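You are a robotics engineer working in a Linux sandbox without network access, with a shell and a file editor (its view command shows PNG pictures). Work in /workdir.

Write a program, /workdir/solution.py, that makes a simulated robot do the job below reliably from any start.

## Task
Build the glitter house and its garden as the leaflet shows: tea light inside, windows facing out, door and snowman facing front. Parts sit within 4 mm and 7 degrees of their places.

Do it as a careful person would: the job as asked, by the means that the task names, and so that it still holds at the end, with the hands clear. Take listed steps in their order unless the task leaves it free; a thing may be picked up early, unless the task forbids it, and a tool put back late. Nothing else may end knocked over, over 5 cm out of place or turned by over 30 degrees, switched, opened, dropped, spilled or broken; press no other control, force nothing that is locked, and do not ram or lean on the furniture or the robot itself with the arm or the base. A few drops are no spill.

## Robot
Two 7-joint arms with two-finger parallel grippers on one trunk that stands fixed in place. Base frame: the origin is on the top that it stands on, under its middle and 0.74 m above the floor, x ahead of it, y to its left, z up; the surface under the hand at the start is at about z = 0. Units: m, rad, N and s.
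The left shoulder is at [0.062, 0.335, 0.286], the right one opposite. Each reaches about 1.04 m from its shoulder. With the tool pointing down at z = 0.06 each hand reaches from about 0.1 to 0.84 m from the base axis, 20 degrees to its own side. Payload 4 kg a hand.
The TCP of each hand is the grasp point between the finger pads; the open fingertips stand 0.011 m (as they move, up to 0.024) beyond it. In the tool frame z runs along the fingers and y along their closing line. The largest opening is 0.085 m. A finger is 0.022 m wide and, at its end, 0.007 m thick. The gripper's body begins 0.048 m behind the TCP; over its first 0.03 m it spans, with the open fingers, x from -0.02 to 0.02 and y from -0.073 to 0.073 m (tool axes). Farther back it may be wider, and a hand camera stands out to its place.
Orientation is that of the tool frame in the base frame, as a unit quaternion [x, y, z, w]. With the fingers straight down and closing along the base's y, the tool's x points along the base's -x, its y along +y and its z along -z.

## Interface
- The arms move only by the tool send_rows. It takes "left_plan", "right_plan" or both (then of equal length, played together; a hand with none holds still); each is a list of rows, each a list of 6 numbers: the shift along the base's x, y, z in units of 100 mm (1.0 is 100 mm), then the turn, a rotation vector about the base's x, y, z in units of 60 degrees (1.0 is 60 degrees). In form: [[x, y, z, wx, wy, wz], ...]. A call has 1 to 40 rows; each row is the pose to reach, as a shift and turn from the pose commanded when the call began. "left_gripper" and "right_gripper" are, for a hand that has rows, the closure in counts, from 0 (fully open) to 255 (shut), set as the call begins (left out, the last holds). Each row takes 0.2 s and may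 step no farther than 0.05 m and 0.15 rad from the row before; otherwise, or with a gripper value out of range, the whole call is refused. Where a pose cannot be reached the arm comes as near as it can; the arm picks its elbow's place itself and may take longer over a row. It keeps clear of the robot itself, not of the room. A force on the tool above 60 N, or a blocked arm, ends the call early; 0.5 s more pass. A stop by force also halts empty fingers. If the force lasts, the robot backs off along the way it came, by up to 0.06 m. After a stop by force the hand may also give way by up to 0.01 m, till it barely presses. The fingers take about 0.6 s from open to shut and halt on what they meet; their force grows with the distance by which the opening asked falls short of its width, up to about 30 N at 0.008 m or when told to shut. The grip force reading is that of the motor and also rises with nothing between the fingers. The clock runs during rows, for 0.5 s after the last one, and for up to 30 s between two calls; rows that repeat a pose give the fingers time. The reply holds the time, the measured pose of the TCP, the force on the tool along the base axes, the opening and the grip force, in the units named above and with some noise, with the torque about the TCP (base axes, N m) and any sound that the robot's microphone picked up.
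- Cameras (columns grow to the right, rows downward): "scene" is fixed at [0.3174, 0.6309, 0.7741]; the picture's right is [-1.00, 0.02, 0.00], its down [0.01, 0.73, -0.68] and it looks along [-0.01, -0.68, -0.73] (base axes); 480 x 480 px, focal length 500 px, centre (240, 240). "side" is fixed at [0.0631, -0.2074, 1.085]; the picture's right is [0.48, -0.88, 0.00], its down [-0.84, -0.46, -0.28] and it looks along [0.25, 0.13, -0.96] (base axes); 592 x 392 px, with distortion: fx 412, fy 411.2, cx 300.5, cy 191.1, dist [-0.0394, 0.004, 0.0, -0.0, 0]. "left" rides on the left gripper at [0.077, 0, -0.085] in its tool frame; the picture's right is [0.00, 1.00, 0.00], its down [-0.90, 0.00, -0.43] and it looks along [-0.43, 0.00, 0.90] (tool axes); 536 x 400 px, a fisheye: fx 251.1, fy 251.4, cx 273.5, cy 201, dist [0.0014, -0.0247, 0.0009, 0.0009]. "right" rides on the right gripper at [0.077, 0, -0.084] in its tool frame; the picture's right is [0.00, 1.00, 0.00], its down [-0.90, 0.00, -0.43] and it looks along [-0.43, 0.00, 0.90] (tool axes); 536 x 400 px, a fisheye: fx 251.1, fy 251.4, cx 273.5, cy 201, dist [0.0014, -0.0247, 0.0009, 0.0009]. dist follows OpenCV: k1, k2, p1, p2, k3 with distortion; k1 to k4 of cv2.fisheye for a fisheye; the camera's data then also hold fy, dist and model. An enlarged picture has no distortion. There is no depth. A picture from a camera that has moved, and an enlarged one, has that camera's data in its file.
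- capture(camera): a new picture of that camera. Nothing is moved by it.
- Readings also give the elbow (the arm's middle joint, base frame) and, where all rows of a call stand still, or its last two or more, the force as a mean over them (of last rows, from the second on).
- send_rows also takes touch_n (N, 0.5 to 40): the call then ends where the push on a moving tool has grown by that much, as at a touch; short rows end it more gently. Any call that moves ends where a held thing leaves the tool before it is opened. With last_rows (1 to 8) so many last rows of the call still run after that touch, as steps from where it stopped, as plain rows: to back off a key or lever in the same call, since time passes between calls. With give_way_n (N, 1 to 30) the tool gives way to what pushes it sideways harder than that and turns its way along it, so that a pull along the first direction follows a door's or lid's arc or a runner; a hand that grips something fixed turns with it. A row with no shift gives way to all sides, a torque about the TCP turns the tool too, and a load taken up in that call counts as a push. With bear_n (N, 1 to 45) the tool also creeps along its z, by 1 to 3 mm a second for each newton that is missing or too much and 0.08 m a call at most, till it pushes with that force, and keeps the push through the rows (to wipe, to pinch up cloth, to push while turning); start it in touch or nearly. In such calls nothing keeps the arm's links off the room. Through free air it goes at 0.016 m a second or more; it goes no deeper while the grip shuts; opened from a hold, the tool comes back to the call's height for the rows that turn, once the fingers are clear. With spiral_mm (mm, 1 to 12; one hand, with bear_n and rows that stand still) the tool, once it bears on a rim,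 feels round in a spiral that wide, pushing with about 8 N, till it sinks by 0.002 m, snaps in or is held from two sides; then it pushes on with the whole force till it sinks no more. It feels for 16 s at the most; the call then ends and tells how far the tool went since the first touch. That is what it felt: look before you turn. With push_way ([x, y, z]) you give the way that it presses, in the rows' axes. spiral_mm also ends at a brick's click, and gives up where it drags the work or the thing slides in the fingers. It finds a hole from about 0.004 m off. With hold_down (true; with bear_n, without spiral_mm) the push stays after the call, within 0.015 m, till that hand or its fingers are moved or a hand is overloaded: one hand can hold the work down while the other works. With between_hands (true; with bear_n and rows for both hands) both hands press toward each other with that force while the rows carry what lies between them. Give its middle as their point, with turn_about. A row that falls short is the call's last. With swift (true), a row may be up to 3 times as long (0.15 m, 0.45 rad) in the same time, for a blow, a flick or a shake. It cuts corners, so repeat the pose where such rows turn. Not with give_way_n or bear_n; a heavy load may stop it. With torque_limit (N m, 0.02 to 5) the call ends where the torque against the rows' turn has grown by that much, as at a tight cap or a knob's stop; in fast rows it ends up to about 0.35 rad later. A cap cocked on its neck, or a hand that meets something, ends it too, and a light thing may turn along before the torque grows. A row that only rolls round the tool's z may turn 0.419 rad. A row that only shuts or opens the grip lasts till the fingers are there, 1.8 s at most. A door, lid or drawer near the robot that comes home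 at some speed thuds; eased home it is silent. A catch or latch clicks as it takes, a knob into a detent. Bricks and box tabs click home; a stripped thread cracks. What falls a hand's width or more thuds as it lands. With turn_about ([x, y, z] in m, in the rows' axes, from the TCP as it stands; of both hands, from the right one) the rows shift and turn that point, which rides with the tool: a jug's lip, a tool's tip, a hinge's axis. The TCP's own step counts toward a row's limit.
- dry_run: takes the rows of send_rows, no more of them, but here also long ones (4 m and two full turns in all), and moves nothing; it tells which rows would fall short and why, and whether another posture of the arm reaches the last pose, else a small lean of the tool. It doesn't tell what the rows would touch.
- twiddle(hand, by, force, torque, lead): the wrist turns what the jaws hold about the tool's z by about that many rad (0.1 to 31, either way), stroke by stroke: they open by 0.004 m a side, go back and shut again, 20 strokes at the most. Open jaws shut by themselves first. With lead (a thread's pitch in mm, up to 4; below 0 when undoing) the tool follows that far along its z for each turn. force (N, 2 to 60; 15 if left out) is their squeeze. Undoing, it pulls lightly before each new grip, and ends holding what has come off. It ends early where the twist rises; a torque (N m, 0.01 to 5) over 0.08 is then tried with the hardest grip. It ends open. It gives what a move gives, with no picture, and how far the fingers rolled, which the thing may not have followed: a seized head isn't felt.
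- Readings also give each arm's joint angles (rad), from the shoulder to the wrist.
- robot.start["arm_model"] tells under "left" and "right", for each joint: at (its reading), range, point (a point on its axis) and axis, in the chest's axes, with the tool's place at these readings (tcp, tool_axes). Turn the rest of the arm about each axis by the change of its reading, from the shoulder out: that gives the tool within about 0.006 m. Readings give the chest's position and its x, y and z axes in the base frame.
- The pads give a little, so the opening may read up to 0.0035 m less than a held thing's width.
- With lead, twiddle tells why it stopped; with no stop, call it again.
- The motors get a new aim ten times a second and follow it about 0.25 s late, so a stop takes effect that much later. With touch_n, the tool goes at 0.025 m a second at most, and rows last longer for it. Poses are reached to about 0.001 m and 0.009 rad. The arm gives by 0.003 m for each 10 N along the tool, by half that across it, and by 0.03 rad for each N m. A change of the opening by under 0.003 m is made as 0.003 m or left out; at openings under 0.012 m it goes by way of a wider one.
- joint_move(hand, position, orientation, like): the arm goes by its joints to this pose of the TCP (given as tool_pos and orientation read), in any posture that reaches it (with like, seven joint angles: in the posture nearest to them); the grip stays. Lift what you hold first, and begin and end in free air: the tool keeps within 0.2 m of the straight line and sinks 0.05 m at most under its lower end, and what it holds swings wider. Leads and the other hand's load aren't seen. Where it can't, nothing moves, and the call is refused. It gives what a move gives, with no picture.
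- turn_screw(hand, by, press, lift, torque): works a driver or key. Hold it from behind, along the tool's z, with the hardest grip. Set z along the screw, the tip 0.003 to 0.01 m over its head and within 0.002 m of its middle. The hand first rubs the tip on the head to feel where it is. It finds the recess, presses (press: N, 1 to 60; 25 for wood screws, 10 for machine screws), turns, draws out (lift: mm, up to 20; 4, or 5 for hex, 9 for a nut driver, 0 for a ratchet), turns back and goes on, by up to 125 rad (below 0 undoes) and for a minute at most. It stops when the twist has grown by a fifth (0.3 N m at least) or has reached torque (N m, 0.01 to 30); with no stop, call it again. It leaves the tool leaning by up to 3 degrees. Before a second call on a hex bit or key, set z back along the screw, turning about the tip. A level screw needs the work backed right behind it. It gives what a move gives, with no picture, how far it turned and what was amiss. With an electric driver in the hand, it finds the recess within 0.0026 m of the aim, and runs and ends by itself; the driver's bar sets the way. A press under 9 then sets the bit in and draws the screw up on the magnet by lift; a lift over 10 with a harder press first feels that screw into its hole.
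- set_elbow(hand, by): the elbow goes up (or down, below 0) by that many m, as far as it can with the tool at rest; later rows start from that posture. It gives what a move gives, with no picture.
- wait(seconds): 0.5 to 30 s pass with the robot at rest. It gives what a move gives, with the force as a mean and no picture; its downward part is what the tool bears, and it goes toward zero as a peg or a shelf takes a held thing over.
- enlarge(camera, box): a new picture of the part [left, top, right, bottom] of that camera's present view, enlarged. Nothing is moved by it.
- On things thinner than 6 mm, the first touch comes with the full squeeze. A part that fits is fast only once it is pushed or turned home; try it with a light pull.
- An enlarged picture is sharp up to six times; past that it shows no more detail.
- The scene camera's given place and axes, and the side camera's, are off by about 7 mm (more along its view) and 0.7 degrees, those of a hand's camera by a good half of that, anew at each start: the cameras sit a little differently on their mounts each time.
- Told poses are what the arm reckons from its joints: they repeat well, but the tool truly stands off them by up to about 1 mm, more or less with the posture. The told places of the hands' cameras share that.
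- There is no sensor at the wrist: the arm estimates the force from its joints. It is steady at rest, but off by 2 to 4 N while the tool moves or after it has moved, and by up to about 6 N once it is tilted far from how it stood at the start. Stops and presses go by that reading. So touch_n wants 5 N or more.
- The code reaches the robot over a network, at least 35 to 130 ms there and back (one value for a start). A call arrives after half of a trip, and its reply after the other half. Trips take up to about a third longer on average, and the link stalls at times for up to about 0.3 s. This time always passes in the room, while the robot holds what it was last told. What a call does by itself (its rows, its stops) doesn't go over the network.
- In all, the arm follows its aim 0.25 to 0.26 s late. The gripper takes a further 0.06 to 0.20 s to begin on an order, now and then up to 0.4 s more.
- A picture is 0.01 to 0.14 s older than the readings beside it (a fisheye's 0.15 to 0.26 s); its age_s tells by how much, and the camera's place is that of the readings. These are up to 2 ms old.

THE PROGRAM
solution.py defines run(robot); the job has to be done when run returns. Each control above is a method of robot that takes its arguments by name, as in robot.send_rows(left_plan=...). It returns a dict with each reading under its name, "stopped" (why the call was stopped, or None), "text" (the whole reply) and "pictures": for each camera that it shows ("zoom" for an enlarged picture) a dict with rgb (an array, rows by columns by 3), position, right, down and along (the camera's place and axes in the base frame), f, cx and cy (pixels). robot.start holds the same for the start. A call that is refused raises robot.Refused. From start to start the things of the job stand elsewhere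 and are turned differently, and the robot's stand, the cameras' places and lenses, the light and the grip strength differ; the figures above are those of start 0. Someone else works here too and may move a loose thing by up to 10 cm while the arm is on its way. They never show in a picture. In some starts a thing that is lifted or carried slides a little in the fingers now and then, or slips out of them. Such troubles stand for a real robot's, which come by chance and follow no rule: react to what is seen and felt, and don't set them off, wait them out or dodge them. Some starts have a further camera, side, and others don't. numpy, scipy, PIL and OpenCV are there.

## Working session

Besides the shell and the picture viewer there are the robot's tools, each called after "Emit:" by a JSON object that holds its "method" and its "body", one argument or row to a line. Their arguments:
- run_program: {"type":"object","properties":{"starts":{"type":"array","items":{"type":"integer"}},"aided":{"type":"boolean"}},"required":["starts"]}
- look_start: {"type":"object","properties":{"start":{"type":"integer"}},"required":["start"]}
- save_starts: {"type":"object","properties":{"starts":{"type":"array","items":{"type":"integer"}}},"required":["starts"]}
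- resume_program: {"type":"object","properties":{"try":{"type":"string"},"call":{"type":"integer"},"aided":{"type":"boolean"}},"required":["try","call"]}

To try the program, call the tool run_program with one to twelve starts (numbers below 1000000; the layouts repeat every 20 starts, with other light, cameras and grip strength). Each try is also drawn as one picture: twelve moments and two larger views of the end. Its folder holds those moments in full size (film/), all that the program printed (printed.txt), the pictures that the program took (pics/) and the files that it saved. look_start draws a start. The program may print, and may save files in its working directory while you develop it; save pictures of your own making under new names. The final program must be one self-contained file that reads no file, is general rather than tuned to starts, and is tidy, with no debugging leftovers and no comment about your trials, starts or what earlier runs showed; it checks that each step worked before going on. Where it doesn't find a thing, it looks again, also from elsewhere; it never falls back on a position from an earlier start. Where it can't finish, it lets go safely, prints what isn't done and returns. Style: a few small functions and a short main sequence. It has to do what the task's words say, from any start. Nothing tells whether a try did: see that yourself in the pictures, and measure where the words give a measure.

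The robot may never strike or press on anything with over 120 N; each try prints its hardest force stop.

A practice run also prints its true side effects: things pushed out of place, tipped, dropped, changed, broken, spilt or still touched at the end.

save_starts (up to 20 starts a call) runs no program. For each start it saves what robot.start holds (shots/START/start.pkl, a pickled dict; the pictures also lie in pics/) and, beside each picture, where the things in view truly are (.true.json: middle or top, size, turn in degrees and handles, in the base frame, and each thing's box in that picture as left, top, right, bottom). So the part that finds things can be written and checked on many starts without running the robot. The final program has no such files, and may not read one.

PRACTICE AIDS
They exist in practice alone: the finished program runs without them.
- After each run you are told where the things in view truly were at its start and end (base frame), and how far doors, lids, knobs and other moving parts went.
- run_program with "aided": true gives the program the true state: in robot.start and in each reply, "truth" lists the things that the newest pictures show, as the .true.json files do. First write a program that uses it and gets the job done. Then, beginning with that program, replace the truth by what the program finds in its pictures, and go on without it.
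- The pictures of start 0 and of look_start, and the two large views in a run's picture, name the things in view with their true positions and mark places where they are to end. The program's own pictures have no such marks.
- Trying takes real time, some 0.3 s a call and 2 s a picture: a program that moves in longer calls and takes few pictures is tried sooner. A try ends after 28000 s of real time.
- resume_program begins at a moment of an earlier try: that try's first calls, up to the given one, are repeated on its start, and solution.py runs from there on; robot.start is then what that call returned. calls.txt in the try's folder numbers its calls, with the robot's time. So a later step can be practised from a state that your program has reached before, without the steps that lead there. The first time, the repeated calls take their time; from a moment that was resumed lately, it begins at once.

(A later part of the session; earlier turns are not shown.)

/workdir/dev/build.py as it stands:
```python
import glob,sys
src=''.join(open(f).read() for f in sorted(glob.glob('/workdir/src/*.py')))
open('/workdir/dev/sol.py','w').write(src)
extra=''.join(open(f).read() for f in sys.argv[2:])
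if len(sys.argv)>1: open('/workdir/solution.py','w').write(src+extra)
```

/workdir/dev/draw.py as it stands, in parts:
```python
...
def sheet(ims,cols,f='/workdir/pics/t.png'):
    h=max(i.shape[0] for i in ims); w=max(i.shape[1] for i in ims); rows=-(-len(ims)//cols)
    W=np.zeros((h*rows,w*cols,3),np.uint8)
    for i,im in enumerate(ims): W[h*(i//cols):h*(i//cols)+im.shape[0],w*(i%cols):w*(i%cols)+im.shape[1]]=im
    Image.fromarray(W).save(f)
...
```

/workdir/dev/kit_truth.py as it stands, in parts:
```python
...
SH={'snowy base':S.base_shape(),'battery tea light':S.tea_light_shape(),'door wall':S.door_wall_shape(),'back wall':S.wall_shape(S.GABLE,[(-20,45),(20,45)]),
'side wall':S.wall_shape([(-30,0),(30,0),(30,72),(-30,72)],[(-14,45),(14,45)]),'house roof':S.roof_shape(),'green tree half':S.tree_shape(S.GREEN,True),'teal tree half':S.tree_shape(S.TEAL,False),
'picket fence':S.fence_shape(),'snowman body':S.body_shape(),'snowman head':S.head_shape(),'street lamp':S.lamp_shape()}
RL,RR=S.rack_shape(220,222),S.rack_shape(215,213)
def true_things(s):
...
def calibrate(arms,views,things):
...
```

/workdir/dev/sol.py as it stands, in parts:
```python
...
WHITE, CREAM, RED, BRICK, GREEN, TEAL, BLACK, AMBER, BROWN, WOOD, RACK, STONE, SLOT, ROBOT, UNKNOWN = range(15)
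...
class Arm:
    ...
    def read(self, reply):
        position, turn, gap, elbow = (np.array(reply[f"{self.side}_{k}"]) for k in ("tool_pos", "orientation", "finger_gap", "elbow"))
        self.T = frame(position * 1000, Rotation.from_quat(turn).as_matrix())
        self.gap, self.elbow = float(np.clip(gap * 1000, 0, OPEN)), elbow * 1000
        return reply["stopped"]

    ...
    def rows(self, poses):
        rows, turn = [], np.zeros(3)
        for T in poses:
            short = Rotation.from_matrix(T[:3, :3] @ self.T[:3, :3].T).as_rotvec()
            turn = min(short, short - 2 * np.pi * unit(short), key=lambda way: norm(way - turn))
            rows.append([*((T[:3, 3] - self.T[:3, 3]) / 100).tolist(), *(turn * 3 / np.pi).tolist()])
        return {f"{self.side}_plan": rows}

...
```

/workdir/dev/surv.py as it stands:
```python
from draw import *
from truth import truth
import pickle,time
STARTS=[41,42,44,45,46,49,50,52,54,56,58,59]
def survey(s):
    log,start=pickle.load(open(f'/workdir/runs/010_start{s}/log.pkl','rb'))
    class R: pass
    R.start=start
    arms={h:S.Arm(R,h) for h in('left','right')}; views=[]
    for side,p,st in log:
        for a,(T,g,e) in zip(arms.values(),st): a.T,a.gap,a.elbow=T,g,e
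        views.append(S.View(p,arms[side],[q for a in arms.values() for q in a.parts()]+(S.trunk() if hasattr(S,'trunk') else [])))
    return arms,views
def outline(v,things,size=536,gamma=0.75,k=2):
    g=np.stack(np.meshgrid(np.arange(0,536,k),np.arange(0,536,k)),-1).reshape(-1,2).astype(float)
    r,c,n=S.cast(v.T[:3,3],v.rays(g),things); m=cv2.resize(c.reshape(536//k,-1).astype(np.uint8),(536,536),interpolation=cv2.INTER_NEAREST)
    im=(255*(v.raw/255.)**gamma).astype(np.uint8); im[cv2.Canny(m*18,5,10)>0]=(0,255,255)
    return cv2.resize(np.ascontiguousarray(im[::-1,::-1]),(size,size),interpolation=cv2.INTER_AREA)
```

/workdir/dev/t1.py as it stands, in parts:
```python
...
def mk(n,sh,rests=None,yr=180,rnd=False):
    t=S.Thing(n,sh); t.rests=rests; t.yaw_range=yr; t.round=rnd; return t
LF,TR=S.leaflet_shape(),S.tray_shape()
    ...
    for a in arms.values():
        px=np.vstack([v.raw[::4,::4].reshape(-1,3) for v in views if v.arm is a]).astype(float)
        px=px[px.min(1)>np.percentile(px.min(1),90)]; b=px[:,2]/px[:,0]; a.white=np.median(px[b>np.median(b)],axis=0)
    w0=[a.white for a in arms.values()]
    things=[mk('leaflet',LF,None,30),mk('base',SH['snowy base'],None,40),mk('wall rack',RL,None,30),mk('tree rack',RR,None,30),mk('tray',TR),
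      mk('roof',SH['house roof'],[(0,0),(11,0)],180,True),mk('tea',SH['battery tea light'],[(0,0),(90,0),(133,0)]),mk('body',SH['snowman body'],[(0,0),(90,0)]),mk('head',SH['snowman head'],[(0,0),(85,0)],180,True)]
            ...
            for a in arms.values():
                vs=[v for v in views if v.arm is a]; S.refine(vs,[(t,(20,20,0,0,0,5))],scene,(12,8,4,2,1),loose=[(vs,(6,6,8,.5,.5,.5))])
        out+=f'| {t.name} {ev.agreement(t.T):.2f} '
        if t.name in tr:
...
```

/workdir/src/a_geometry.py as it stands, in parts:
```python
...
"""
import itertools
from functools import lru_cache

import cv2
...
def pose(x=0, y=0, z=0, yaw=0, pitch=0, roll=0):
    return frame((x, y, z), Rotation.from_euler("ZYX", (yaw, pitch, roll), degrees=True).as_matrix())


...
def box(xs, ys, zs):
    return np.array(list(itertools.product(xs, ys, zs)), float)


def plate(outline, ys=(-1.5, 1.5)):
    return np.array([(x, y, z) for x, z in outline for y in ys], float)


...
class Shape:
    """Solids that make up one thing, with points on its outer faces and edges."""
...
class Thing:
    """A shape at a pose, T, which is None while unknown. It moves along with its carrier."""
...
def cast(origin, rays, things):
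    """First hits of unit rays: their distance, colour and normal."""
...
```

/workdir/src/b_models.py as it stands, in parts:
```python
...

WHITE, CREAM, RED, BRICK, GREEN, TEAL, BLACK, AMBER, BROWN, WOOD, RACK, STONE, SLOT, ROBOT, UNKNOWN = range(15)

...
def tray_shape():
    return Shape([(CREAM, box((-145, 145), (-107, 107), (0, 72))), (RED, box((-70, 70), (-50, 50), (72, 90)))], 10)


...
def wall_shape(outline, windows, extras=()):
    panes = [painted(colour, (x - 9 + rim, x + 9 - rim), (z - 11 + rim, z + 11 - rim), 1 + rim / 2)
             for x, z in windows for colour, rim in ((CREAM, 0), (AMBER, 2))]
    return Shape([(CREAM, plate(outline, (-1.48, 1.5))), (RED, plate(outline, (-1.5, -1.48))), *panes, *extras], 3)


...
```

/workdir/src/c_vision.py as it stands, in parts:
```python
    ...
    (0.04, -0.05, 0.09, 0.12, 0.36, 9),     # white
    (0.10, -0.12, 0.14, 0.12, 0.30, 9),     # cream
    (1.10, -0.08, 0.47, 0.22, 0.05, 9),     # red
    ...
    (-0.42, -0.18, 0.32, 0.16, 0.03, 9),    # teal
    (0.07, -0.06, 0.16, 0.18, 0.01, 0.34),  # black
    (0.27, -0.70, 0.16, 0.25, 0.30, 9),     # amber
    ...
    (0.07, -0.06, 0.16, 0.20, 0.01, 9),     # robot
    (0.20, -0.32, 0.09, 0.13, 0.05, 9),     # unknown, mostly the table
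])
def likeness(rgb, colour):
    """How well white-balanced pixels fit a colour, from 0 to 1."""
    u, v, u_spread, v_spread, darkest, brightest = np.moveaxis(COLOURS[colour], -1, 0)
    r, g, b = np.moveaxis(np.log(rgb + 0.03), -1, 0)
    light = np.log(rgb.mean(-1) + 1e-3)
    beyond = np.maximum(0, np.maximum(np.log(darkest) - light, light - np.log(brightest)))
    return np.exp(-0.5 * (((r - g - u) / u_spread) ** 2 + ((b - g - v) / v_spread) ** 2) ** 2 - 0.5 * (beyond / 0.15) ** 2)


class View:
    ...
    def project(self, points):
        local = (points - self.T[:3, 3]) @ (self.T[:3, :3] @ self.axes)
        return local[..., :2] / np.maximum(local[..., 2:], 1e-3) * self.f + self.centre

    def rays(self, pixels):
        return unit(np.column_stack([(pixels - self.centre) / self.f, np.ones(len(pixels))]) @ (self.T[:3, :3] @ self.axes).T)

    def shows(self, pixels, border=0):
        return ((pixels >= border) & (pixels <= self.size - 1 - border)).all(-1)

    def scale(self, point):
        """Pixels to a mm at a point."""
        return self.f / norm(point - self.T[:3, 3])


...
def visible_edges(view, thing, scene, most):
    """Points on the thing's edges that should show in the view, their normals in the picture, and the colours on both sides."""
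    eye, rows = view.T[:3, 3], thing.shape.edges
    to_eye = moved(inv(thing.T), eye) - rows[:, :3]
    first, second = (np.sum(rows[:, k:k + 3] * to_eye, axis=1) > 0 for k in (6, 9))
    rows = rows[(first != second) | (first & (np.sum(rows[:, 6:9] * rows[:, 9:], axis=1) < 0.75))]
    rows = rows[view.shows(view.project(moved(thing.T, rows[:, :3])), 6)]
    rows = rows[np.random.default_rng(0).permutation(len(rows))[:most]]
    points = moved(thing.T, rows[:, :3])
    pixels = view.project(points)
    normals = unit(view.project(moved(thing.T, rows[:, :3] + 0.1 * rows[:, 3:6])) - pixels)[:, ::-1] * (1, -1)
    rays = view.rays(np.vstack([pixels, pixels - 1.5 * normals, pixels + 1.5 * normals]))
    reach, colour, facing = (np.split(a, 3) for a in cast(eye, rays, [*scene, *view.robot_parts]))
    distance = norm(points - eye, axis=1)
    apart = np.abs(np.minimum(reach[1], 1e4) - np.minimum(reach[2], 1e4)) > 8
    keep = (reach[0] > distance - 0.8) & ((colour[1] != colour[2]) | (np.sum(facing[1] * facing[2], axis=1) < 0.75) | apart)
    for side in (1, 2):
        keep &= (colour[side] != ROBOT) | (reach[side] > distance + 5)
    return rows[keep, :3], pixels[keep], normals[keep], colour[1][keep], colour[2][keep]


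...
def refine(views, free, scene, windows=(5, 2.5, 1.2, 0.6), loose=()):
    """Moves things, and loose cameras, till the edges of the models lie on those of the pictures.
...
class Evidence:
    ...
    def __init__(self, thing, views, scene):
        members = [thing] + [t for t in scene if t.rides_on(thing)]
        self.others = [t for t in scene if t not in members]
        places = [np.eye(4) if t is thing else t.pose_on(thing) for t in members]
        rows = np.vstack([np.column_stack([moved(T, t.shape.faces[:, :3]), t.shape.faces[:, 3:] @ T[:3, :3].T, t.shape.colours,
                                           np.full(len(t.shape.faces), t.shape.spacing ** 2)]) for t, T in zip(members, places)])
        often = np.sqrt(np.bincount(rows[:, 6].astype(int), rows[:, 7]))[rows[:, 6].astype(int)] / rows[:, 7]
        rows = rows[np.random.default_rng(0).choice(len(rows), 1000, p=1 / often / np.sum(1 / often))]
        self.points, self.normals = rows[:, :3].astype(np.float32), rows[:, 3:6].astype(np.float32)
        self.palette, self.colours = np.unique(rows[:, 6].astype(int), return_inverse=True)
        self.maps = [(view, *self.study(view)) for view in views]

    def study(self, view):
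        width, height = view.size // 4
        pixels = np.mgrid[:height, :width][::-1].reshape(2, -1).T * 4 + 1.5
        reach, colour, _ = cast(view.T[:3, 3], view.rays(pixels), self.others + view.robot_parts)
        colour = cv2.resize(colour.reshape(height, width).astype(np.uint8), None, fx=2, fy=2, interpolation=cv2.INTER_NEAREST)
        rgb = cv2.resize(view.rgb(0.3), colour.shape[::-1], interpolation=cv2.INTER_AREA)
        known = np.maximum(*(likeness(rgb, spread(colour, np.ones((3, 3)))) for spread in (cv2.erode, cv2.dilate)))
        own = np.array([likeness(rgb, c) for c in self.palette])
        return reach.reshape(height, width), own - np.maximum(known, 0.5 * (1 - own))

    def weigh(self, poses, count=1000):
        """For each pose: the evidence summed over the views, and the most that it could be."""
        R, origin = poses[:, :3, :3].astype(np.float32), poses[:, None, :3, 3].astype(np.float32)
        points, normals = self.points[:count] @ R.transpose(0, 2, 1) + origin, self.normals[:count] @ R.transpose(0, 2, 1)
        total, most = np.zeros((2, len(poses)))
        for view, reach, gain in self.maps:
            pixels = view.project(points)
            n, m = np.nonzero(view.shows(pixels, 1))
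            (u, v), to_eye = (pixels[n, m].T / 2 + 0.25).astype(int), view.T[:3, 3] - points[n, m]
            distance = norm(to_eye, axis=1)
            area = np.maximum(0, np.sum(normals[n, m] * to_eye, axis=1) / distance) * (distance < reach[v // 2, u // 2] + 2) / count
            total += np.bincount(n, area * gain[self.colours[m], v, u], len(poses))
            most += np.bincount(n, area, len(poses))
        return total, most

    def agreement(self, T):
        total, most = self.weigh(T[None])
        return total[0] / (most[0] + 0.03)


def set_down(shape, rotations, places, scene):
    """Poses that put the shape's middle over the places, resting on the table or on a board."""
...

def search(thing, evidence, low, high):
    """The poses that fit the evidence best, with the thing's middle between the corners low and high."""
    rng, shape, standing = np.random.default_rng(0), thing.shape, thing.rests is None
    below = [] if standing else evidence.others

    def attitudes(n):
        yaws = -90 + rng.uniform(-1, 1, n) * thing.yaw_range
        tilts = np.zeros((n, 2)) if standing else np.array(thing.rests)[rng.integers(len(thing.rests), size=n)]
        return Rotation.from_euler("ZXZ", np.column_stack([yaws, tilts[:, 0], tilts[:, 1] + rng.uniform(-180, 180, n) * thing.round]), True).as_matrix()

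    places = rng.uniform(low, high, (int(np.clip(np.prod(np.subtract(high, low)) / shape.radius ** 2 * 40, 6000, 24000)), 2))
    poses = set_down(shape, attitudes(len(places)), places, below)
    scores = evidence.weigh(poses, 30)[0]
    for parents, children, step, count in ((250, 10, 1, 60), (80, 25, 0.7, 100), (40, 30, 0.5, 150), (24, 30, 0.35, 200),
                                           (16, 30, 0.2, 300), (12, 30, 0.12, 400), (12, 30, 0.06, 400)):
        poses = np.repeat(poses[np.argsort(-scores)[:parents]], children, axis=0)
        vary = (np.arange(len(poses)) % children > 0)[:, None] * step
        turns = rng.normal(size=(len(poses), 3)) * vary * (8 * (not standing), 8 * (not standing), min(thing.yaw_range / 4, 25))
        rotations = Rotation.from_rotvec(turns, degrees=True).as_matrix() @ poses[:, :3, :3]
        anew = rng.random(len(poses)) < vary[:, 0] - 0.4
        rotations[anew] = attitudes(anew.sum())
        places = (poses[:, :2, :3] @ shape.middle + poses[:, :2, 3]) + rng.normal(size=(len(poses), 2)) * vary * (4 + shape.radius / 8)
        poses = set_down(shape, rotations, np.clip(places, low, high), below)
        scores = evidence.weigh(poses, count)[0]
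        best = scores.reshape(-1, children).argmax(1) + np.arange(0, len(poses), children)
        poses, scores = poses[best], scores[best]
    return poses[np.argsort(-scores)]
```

View /workdir/pics/t.png

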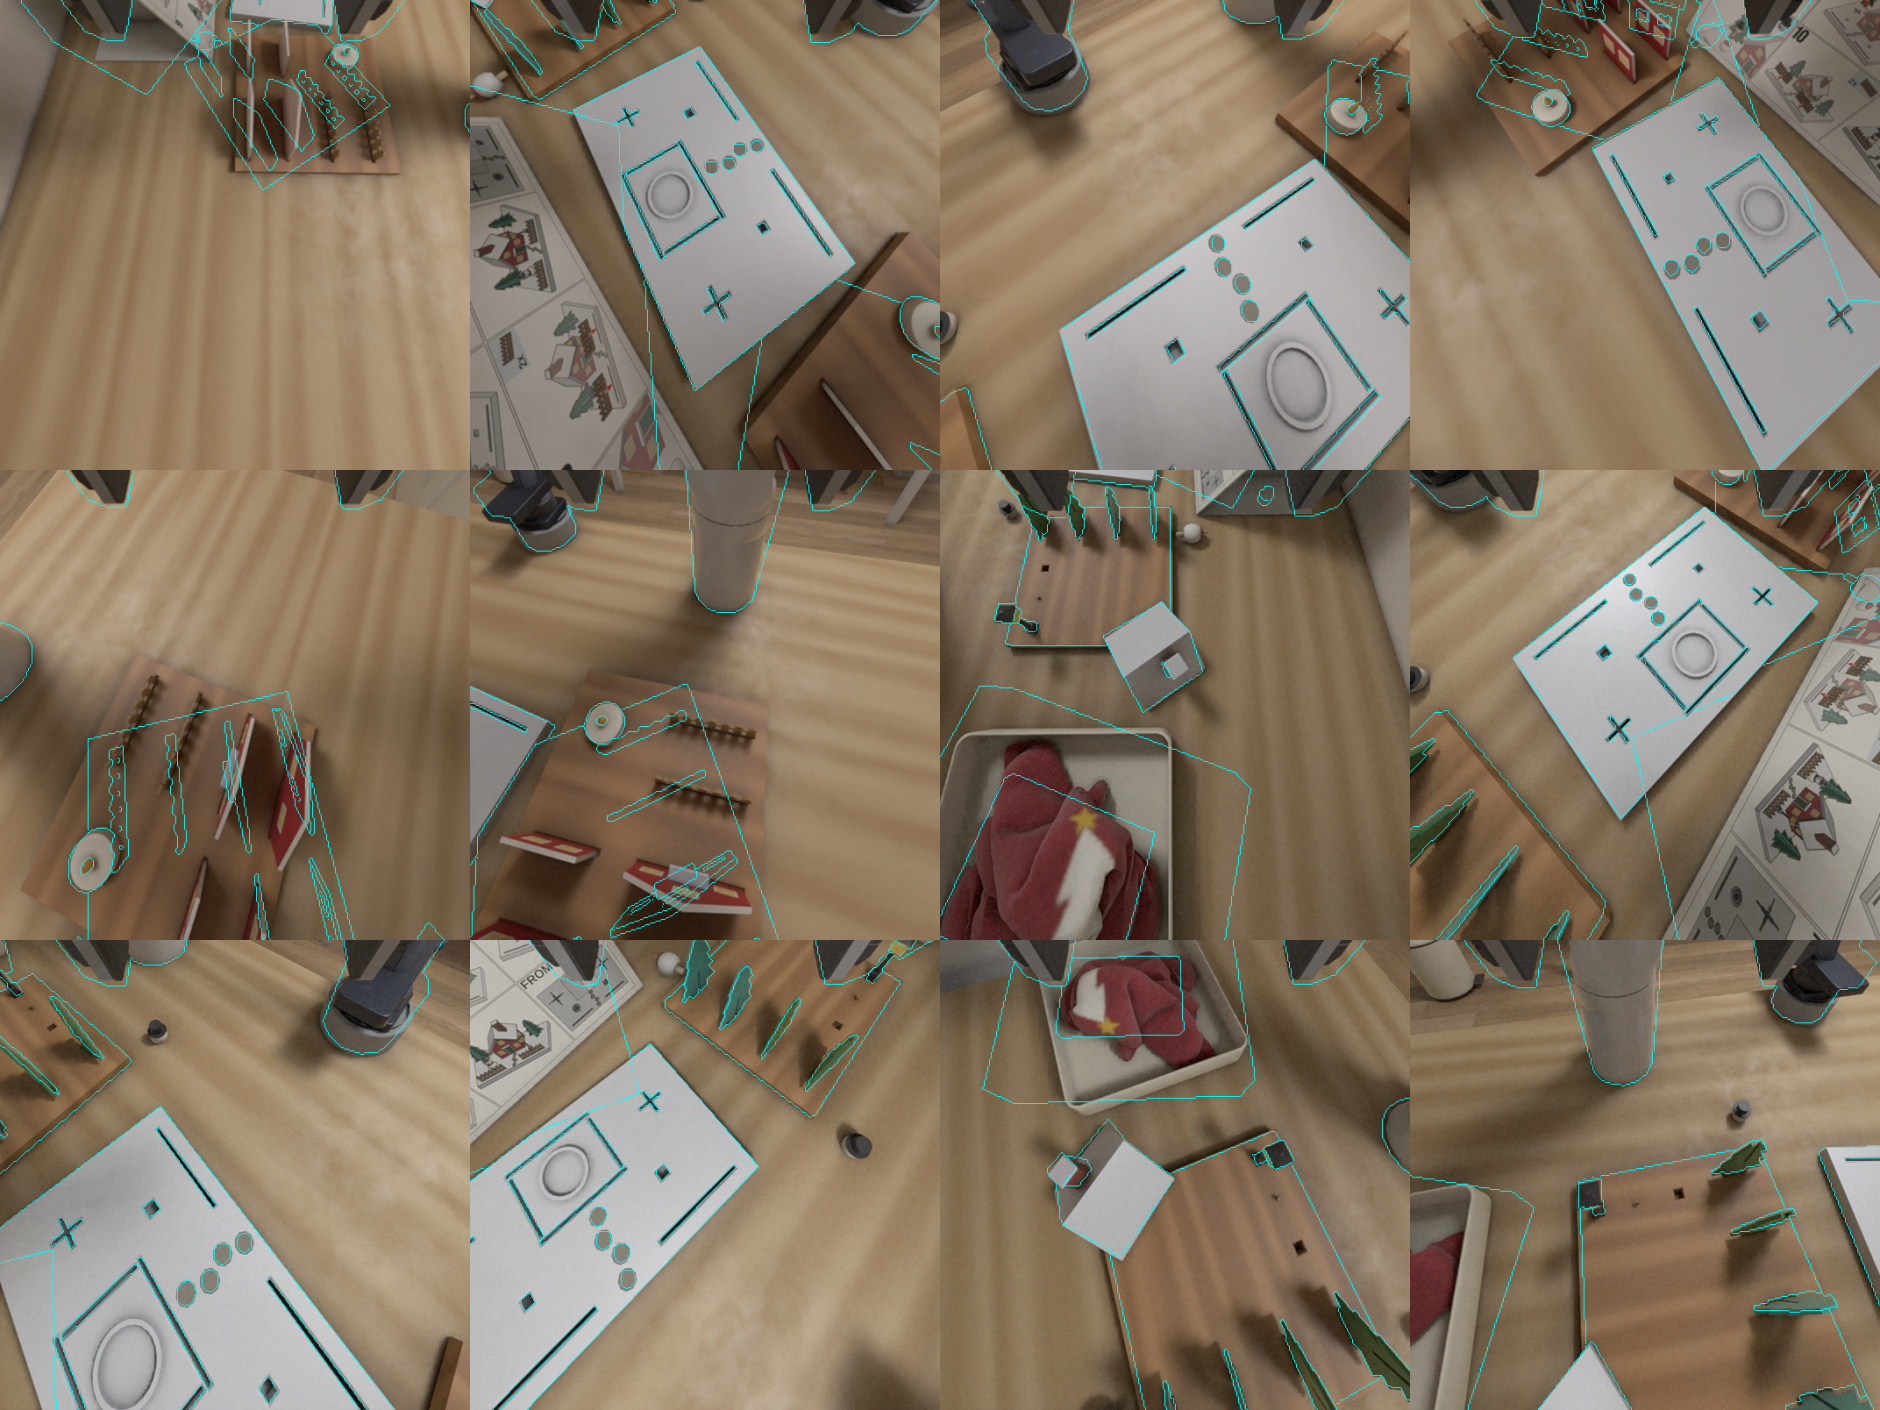

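```bash
cd /workdir; python3 - <<'E'
p='src/b_models.py'; s=open(p).read()
s=s.replace("box((-145, 145), (-107, 107), (0, 72))), (RED, box((-70, 70), (-50, 50), (72, 90)))","box((-115, 115), (-100, 100), (0, 62))), (RED, box((-65, 65), (-55, 55), (62, 75)))")
open(p,'w').write(s)
p='src/c_vision.py'; s=open(p).read()
s=s.replace('''        return total, most

    def agreement(self, T):
        total, most = self.weigh(T[None])
        return total[0] / (most[0] + 0.03)
''','''        return total, most + 0.03

    def score(self, poses, count=1000):
        total, most = self.weigh(poses, count)
        return total / np.sqrt(most)

    def agreement(self, T):
        return np.divide(*self.weigh(T[None]))[0]
''')
s=s.replace("evidence.weigh(poses, 30)[0]","evidence.score(poses, 30 + 50 * standing)").replace("evidence.weigh(poses, count)[0]","evidence.score(poses, count * (1 + standing))")
s=s.replace("shape.radius ** 2 * 40, 6000, 24000","shape.radius ** 2 * 40, 9000, 24000")
s+='''

def balance_white(arm, views, base=None):
    """Takes a camera's white from the base's top or, while that is unknown, from the coolest of its bright pixels."""
    pixels, samples = np.mgrid[:530:6, :530:6].reshape(2, -1).T, []
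    for view in views:
        shown = pixels
        if base:
            _, colour, normal = cast(view.T[:3, 3], view.rays(pixels), [base, *view.robot_parts])
            shown = pixels[(colour == WHITE) & (normal[:, 2] > 0.9)]
        samples.append(view.raw[shown[:, 1], shown[:, 0]].astype(float))
    samples = np.vstack(samples)
    if not base:
        samples = samples[samples.min(1) >= np.percentile(samples.min(1), 90)]
        samples = samples[samples[:, 2] / samples[:, 0] >= np.median(samples[:, 2] / samples[:, 0])]
    arm.white = np.median(samples, axis=0)
'''
open(p,'w').write(s)
p='dev/t1.py'; s=open(p).read()
a=s.index("        px=np.vstack"); b=s.index("    w0=")
s=s[:a]+"        S.balance_white(a,[v for v in views if v.arm is a])\n"+s[b:]
s=s.replace("[mk('leaflet',LF,None,30),mk('base',SH['snowy base'],None,40),","[mk('base',SH['snowy base'],None,40),mk('leaflet',LF,None,30),").replace("mk('tray',TR)","mk('tray',TR,None,30)")
s=s.replace("(6,6,8,.5,.5,.5))])","(6,6,8,.5,.5,.5))]); S.balance_white(a,vs,t)")
open(p,'w').write(s)
E
cat > dev/all.sh <<'E'
export OMP_NUM_THREADS=1 OPENBLAS_NUM_THREADS=1
python3 $1 41 42 44 45 46 49 > /tmp/a.txt 2>&1 &
python3 $1 50 52 54 58 59 56 > /tmp/b.txt 2>&1; wait; cat /tmp/a.txt /tmp/b.txt
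E
python3 dev/build.py; bash dev/all.sh dev/t1.py
```

```text
41 | base 0.89 d0 a0 | leaflet 0.67 [451. -15. -89.]| wall rack 0.40 d2 a0 | tree rack 0.36 d1 a0 | tray 0.43 [ 265. -650. -111.]| roof 0.80 d4 a13 | tea 0.66 d2 t6/0 | body 0.40 d1 t4/0 | head 0.54 d6 t86/82  23
42 | base 0.87 d1 a0 | leaflet 0.68 [490.   7. -87.]| wall rack 0.43 d1 a0 | tree rack 0.34 d0 a0 | tray 0.39 [ 318. -598. -107.]| roof 0.73 d4 a13 | tea 0.57 d1 t1/0 | body 0.39 d1 t4/0 | head 0.49 d4 t83/82  21
44 | base 0.88 d1 a0 | leaflet 0.63 [490. -13. -86.]| wall rack 0.41 d1 a1 | tree rack 0.32 d1 a0 | tray 0.38 [ 325. -597. -107.]| roof 0.79 d1 a10 | tea 0.65 d0 t2/0 | body 0.46 d1 t2/0 | head 0.26 d3 t84/82  21
45 | base 0.88 d1 a0 | leaflet 0.70 [496.  -6. -83.]| wall rack 0.45 d3 a2 | tree rack 0.38 d1 a0 | tray 0.39 [ 313. -599. -112.]| roof 0.72 d3 a9 | tea 0.60 d2 t3/0 | body 0.35 d1 t82/90 | head 0.29 [[0.24, 0.25], [0.82, 1.29]]d322 t77/0  20
46 | base 0.87 d2 a0 | leaflet 0.66 [486.  -2. -85.]| wall rack 0.35 [[0.39, 0.51], [1.11, 1.17]]d27 a21 | tree rack 0.35 d1 a0 | tray 0.39 [ 322. -598. -108.]| roof 0.75 d6 a6 | tea 0.60 d1 t3/0 | body 0.37 d1 t1/0 | head 0.43 d4 t8/0  21
49 | base 0.88 d1 a0 | leaflet 0.62 [503. -82. -94.]| wall rack 0.45 d2 a1 | tree rack 0.46 d0 a0 | tray 0.41 [ 323. -693. -110.]| roof 0.81 d2 a11 | tea 0.62 d1 t3/0 | body 0.46 d2 t10/0 | head 0.48 d2 t1/0  22
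50 | base 0.88 d0 a0 | leaflet 0.67 [494.  -2. -93.]| wall rack 0.44 d2 a1 | tree rack 0.38 d1 a0 | tray 0.39 [ 324. -598. -108.]| roof 0.81 d1 a11 | tea 0.61 d6 t126/91 | body 0.45 d0 t4/0 | head 0.52 d3 t90/85  23
52 | base 0.87 d1 a0 | leaflet 0.67 [ 498.  -16. -100.]| wall rack 0.41 d1 a0 | tree rack 0.34 d2 a0 | tray 0.39 [ 324. -598. -108.]| roof 0.82 d2 a2 | tea 0.66 d0 t2/0 | body 0.48 d1 t5/0 | head 0.33 d4 t10/0  22
54 | base 0.85 d2 a0 | leaflet 0.70 [ 455.  -69. -101.]| wall rack 0.39 d3 a0 | tree rack 0.43 d2 a0 | tray 0.33 [ 267. -688. -111.]| roof 0.77 d3 a7 | tea 0.63 d1 t6/0 | body 0.37 d3 t8/0 | head 0.29 d5 t10/0  21
58 | base 0.89 d0 a0 | leaflet 0.72 [444. 148. -94.]| wall rack 0.25 [[0.38, 0.26], [1.53, 1.08]]d596 a1 | tree rack 0.09 d1 a0 | tray 0.38 [ 272. -508. -104.]| roof 0.73 d2 a11 | tea 0.54 d2 t132/131 | body 0.40 d2 t9/0 | head 0.48 d7 t18/0  21
59 | base 0.87 d0 a0 | leaflet 0.68 [395. -15. -94.]| wall rack 0.28 d2 a0 | tree rack 0.33 d1 a1 | tray 0.32 [ 212. -584. -125.]| roof 0.75 d3 a10 | tea 0.52 d2 t2/0 | body 0.39 d1 t3/0 | head 0.32 [[0.17, 0.13], [0.52, 0.53]]d171 t74/0  21
56 | base 0.87 d1 a0 | leaflet 0.72 [399. 127. -95.]| wall rack 0.15 [[0.24, 0.1], [1.62, 1.15]]d591 a1 | tree rack -0.01 [[-0.01, 0.09], [1.06, 1.26]]d594 a2 | tray 0.30 [ 222. -508. -104.]| roof 0.68 d2 a9 | tea 0.73 [[0.39, 0.29], [0.53, 1.03]]d936 t148/0 | body 0.51 [[0.24, 0.16], [0.46, 0.43]]d413 t22/0 | head 0.47 d6 t3/0  23
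```

```bash
cd /workdir; cat > dev/t2.py <<'E'
from kit_truth import *
arms,views=survey(56); things=true_things(56); calibrate(arms,views,things)
ims=[]
for v in [views[i] for i in (0,3,4,5,6,10)]:
    rgb=v.rgb(0.8); out=np.zeros((536,536,3))
    for c,col in ((S.CREAM,(1,1,1)),(S.RACK,(1,0,1)),(S.UNKNOWN,(0,0,1)),(S.RED,(1,0,0)),(S.GREEN,(0,1,0)),(S.TEAL,(0,1,1)),(S.BROWN,(0,.5,0))):
        out+=S.likeness(rgb,c)[...,None]*np.array(col)*0.8
    ims.append((np.clip(rgb/1.1,0,1)**.8*255).astype(np.uint8)[::-1,::-1]); ims.append((np.clip(out,0,1)*255).astype(np.uint8)[::-1,::-1])
sheet([cv2.resize(i,(400,400),interpolation=cv2.INTER_AREA) for i in ims],4)
E
python3 dev/t2.py
```

```text
(no output)
```

View /workdir/pics/t.png

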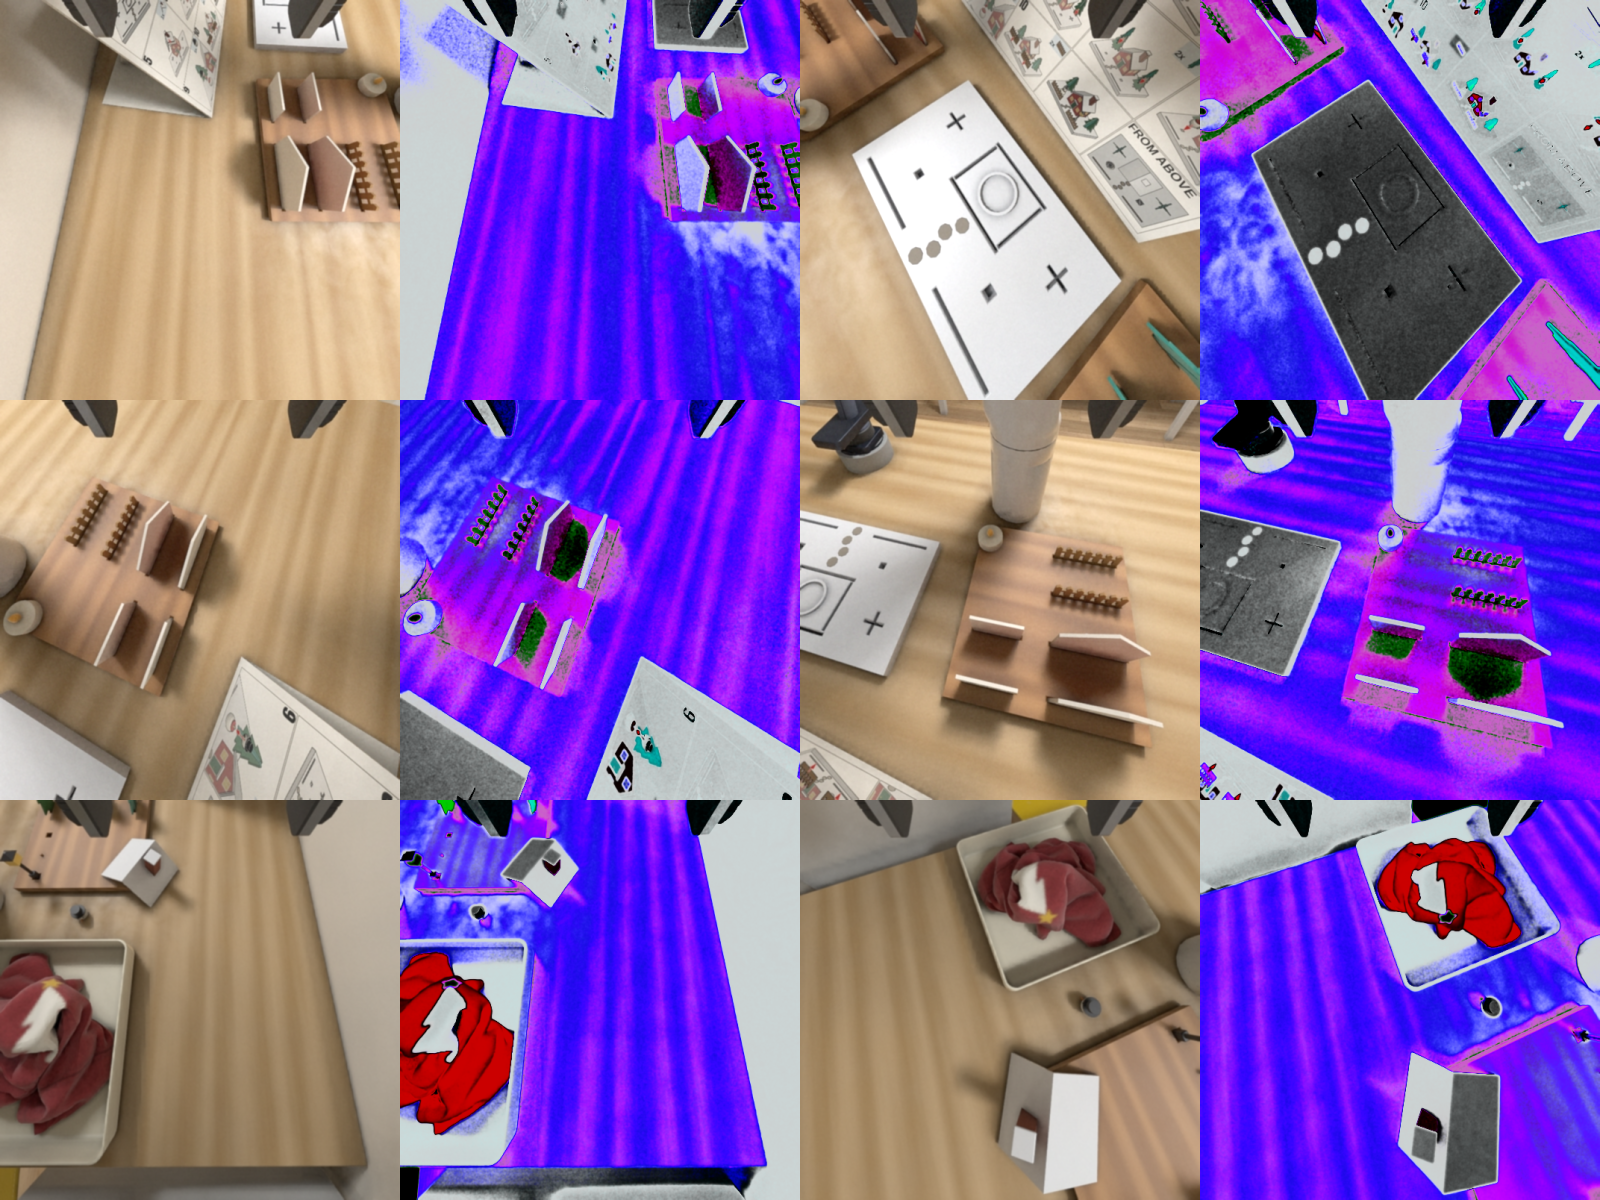

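```bash
cd /workdir; python3 - <<'E'
p='src/c_vision.py'; s=open(p).read()
s=s.replace('''        colour = cv2.resize(colour.reshape(height, width).astype(np.uint8), None, fx=2, fy=2, interpolation=cv2.INTER_NEAREST)
        rgb = cv2.resize(view.rgb(0.3), colour.shape[::-1], interpolation=cv2.INTER_AREA)
        known = np.maximum(*(likeness(rgb, spread(colour, np.ones((3, 3)))) for spread in (cv2.erode, cv2.dilate)))
''','''        colour = cv2.resize(colour.reshape(height, width).astype(np.uint8), view.size.tolist(), interpolation=cv2.INTER_NEAREST)
        rgb = view.rgb(0.7)
        known = np.maximum(*(likeness(rgb, spread(colour, np.ones((5, 5)))) for spread in (cv2.erode, cv2.dilate)))
''')
s=s.replace("(pixels[n, m].T / 2 + 0.25).astype(int)","(pixels[n, m].T + 0.5).astype(int)").replace("reach[v // 2, u // 2]","reach[v // 4, u // 4]")
s=s.replace("(0.07, -0.06, 0.16, 0.18, 0.01, 0.34),  # black","(0.05, -0.04, 0.14, 0.17, 0.01, 0.42),  # black")
s=s.replace("(0.10, -0.12, 0.14, 0.12, 0.30, 9),     # cream","(0.09, -0.10, 0.14, 0.14, 0.30, 9),     # cream\n    (0.22, -0.19, 0.21, 0.11, 0.20, 9),     # beige")
s=s.replace("(0.20, -0.32, 0.09, 0.13, 0.05, 9),     # unknown","(0.19, -0.30, 0.10, 0.15, 0.05, 9),     # unknown")
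s=s.replace("    light = np.log(rgb.mean(-1) + 1e-3)","    light = np.log(rgb @ np.float32([1, 1, 1]) / 3 + 1e-3)")
open(p,'w').write(s)
p='src/b_models.py'; s=open(p).read()
s=s.replace("WHITE, CREAM, RED,","WHITE, CREAM, BEIGE, RED,").replace("range(15)","range(16)")
s=s.replace("[(CREAM, plate(outline, (-1.48, 1.5))), (RED, plate(outline, (-1.5, -1.48))),","[(CREAM, plate(outline, (-1.48, 1.48))), (RED, plate(outline, (-1.5, -1.48))), (BEIGE, plate(outline, (1.48, 1.5))),\n                 ")
open(p,'w').write(s)
p='dev/t1.py'; s=open(p).read()
s=s.replace("mk('wall rack',RL,None,30),mk('tree rack',RR,None,30)","mk('tree rack',RR,None,30),mk('wall rack',RL,None,30)")
s=s.replace("        out+=f'| {t.name}","        if t.name=='leaflet': scene.append(S.Thing('room wall',S.Shape([(S.CREAM,S.box((0,50),(-900,900),(0,700)))]),S.pose(t.T[0,3]+245)))\n        out+=f'| {t.name}")
s=s.replace("{t.name} {ev","{t.name[:4]} {ev")
open(p,'w').write(s)
E
python3 dev/build.py; bash dev/all.sh dev/t1.py
```

```text
41 | base 0.89 d0 a0 | leaf 0.74 [455. -33. -86.]| tree 0.34 d1 a0 | wall 0.41 d2 a0 | tray 0.38 [ 263. -648. -115.]| roof 0.80 d4 a12 | tea 0.67 d2 t5/0 | body 0.36 d1 t5/0 | head 0.63 d6 t86/82  25
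42 | base 0.88 d1 a0 | leaf 0.73 [490.   6. -87.]| tree 0.32 d1 a0 | wall 0.44 d1 a0 | tray 0.35 [ 319. -598. -107.]| roof 0.72 d2 a9 | tea 0.58 d1 t2/0 | body 0.35 d0 t6/0 | head 0.52 [[0.17, -0.08], [0.33, 0.57]]d306 t77/82  24
44 | base 0.88 d1 a0 | leaf 0.69 [489. -12. -86.]| tree 0.28 d3 a1 | wall 0.41 d2 a1 | tray 0.33 [ 326. -597. -107.]| roof 0.79 d3 a10 | tea 0.65 d0 t2/0 | body 0.37 d1 t6/0 | head 0.40 d2 t103/82  23
45 | base 0.88 d1 a0 | leaf 0.74 [493.  -7. -85.]| tree 0.36 d0 a0 | wall 0.43 d2 a1 | tray 0.35 [ 314. -599. -110.]| roof 0.72 d2 a10 | tea 0.60 d2 t3/0 | body 0.39 d1 t75/90 | head 0.27 d2 t2/0  23
46 | base 0.87 d2 a0 | leaf 0.69 [487.  -3. -85.]| tree 0.33 d2 a0 | wall 0.38 [[0.56, 0.65], [1.49, 1.53]]d20 a19 | tray 0.35 [ 318. -598. -106.]| roof 0.79 d1 a9 | tea 0.55 d1 t4/0 | body 0.36 d1 t4/0 | head 0.45 d5 t1/0  23
49 | base 0.88 d1 a0 | leaf 0.66 [ 512. -123.  -82.]| tree 0.45 d1 a0 | wall 0.43 d0 a1 | tray 0.35 [ 323. -694. -109.]| roof 0.82 d2 a10 | tea 0.64 d1 t3/0 | body 0.38 d1 t3/0 | head 0.63 [[0.28, 0.38], [0.44, 0.83]]d48 t89/0  22
50 | base 0.88 d0 a0 | leaf 0.72 [501.  -7. -89.]| tree 0.36 d1 a0 | wall 0.42 d1 a1 | tray 0.35 [ 318. -597. -107.]| roof 0.82 d1 a9 | tea 0.49 d7 t132/91 | body 0.37 d1 t5/0 | head 0.54 d3 t88/85  24
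52 | base 0.88 d1 a0 | leaf 0.72 [493. -15. -98.]| tree 0.22 [[0.26, 0.37], [1.15, 1.24]]d593 a15 | wall 0.18 [[0.29, 0.02], [1.56, 1.43]]d596 a5 | tray 0.36 [ 317. -597. -106.]| roof 0.77 d1 a1 | tea 0.56 d2 t4/0 | body 0.36 d3 t4/0 | head 0.39 d6 t3/0  24
54 | base 0.85 d2 a0 | leaf 0.71 [451. -78. -95.]| tree 0.42 d2 a0 | wall 0.40 d1 a0 | tray 0.26 [ 271. -689. -109.]| roof 0.78 d2 a12 | tea 0.64 d2 t6/0 | body 0.34 d2 t11/0 | head 0.16 d5 t13/0  24
58 | base 0.89 d0 a0 | leaf 0.77 [449. 145. -92.]| tree 0.39 d0 a0 | wall 0.25 d1 a0 | tray 0.32 [ 273. -507. -106.]| roof 0.75 d2 a11 | tea 0.47 d1 t133/131 | body 0.35 d3 t11/0 | head 0.43 d6 t5/0  24
59 | base 0.87 d0 a0 | leaf 0.75 [399. -34. -91.]| tree 0.31 d1 a1 | wall 0.31 d0 a0 | tray 0.28 [ 214. -593. -119.]| roof 0.78 d1 a10 | tea 0.56 d2 t3/0 | body 0.33 d1 t12/0 | head 0.58 d5 t84/0  24
56 | base 0.87 d1 a0 | leaf 0.76 [400. 141. -95.]| tree 0.33 d1 a0 | wall 0.14 d1 a1 | tray 0.23 [ 259. -517.  -88.]| roof 0.74 d2 a10 | tea 0.35 d1 t4/0 | body 0.32 d0 t3/0 | head 0.48 d2 t3/0  24
```

```bash
cd /workdir; python3 - <<'E'
p='src/c_vision.py'; s=open(p).read()
a=s.index('    places = rng.uniform(low, high'); b=s.index('        vary = ')
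s=s[:a]+'''    places = rng.uniform(low, high, (int(np.clip(np.prod(np.subtract(high, low)), 4000, 24000)), 2))
    poses = set_down(shape, attitudes(len(places)), places, below)
    scores = evidence.score(poses, 30 + 30 * standing)
    for parents, children, step, count in ((300, 12, 1, 60), (100, 25, 0.7, 100), (50, 30, 0.5, 150), (24, 30, 0.35, 200),
                                           (16, 30, 0.2, 300), (12, 30, 0.12, 400), (12, 30, 0.06, 400)):
        poses = np.repeat(poses[varied_best(poses, scores, shape, parents)], children, axis=0)
'''+s[b:]
s=s.replace('''def search(thing''','''def varied_best(poses, scores, shape, count):
    """Indices of the best poses, with no more than a fifth of them alike in place and attitude."""
    order = np.argsort(-scores)
    cells = np.round(np.column_stack([(poses[:, :2, :3] @ shape.middle + poses[:, :2, 3]) / 60, poses[:, 2, 2] * 1.4]))
    taken = Counter()
    ranks = [taken.update([cell]) or taken[cell] for cell in map(tuple, cells[order])]
    return order[np.argsort(np.array(ranks) > count / 5, kind="stable")[:count]]


def search(thing''')
s=s.replace("        rows = rows[np.random.default_rng(0).choice(len(rows), 1000,","        often[rows[:, 6] == RACK] *= 3\n        rows = rows[np.random.default_rng(0).choice(len(rows), 1000,")
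s=s.replace('''            pixels = view.project(points)
            n, m = np.nonzero(view.shows(pixels, 1))
            (u, v), to_eye = (pixels[n, m].T + 0.5).astype(int), view.T[:3, 3] - points[n, m]
''','''            near = np.flatnonzero(view.shows(view.project(poses[:, :3, 3]), -self.size * view.scale(poses[:, :3, 3].mean(0)) - 40))
            pixels = view.project(points[near])
            n, m = np.nonzero(view.shows(pixels, 1))
            (u, v), n = (pixels[n, m].T + 0.5).astype(int), near[n]
            to_eye = view.T[:3, 3] - points[n, m]
''')
s=s.replace("        self.palette, self.colours =","        self.size = norm(self.points, axis=1).max()\n        self.palette, self.colours =")
open(p,'w').write(s)
p='src/a_geometry.py'; s=open(p).read()
s=s.replace("import itertools\n","import itertools\nfrom collections import Counter\n")
open(p,'w').write(s)
p='dev/t1.py'; s=open(p).read()
s=s.replace("        if t.name=='leaflet': ","        if t.name=='leaflet': S.refine(views,[(t,(30,40,0,0,0,8))],scene,(40,20,10,5))\n        if t.name=='leaflet': ")
open(p,'w').write(s)
E
python3 dev/build.py; bash dev/all.sh dev/t1.py
```

```text
41 | base 0.89 d0 a0 | leaf 0.72 [452. -11. -91.]| tree 0.39 d1 a0 | wall 0.47 d3 a0 | tray 0.37 [ 261. -647. -112.]| roof 0.78 d8 a6 | tea 0.64 d2 t5/0 | body 0.36 d3 t10/0 | head 0.66 d6 t90/82  21
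42 | base 0.88 d1 a0 | leaf 0.69 [487.  27. -91.]| tree 0.34 d0 a0 | wall 0.42 d0 a0 | tray 0.34 [ 314. -599. -112.]| roof 0.76 d1 a10 | tea 0.55 d1 t1/0 | body 0.48 [[0.08, 0.12], [0.17, 0.36]]d382 t22/0 | head 0.54 [[0.14, -0.08], [0.25, 0.57]]d314 t85/82  20
44 | base 0.88 d1 a0 | leaf 0.67 [487.  10. -91.]| tree 0.37 d1 a0 | wall 0.40 d3 a0 | tray 0.34 [ 319. -598. -104.]| roof 0.80 d2 a11 | tea 0.64 d0 t2/0 | body 0.38 d1 t3/0 | head 0.35 d2 t96/82  20
45 | base 0.88 d1 a0 | leaf 0.70 [490.  14. -90.]| tree 0.35 d0 a0 | wall 0.44 d2 a1 | tray 0.34 [ 320. -597. -107.]| roof 0.71 d3 a11 | tea 0.61 d2 t5/0 | body 0.37 d1 t90/90 | head 0.28 d5 t7/0  20
46 | base 0.87 d2 a0 | leaf 0.69 [492.   1. -86.]| tree 0.35 d1 a0 | wall 0.41 d1 a0 | tray 0.36 [ 317. -599. -113.]| roof 0.76 d7 a5 | tea 0.59 d1 t1/0 | body 0.35 d1 t6/0 | head 0.40 d2 t13/0  22
49 | base 0.88 d1 a0 | leaf 0.60 [499. -96. -90.]| tree 0.48 d2 a0 | wall 0.40 d1 a1 | tray 0.36 [ 322. -693. -110.]| roof 0.76 d7 a7 | tea 0.64 d2 t7/0 | body 0.39 d1 t4/0 | head 0.45 d4 t3/0  22
50 | base 0.88 d0 a0 | leaf 0.68 [498.  15. -94.]| tree 0.38 d0 a0 | wall 0.41 d1 a1 | tray 0.35 [ 318. -597. -107.]| roof 0.82 d3 a9 | tea 0.54 d6 t125/91 | body 0.39 d1 t5/0 | head 0.52 d2 t81/85  22
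52 | base 0.88 d1 a0 | leaf 0.67 [498.  -8. -99.]| tree 0.34 d2 a1 | wall 0.41 d1 a0 | tray 0.35 [ 318. -596. -107.]| roof 0.80 d5 a5 | tea 0.67 d2 t2/0 | body 0.47 [[0.05, 0.25], [0.11, 0.74]]d386 t14/0 | head 0.44 d4 t3/0  20
54 | base 0.85 d2 a0 | leaf 0.69 [452. -68. -99.]| tree 0.41 d3 a1 | wall 0.42 d0 a0 | tray 0.25 [ 273. -691. -108.]| roof 0.78 d2 a10 | tea 0.64 d1 t1/0 | body 0.37 d2 t10/0 | head 0.31 [[0.05, -0.08], [0.16, 0.58]]d403 t78/0  20
58 | base 0.89 d0 a0 | leaf 0.76 [448. 149. -95.]| tree 0.39 d2 a0 | wall 0.35 d1 a0 | tray 0.32 [ 273. -507. -107.]| roof 0.74 d1 a11 | tea 0.43 d5 t138/131 | body 0.38 d1 t4/0 | head 0.44 d6 t5/0  19
59 | base 0.88 d0 a0 | leaf 0.72 [398. -10. -95.]| tree 0.35 d2 a1 | wall 0.36 d1 a0 | tray 0.28 [ 216. -581. -128.]| roof 0.75 d2 a11 | tea 0.50 d2 t2/0 | body 0.32 d2 t6/0 | head 0.27 d4 t3/0  22
56 | base 0.87 d1 a0 | leaf 0.78 [401. 148. -97.]| tree 0.37 d1 a0 | wall 0.06 [[0.0, 0.19], [0.07, 1.05]]d531 a20 | tray 0.23 [ 260. -517.  -88.]| roof 0.73 d2 a10 | tea 0.17 [[0.06, 0.05], [0.35, 1.04]]d616 t130/0 | body 0.31 d0 t4/0 | head 0.48 d5 t8/0  21
```

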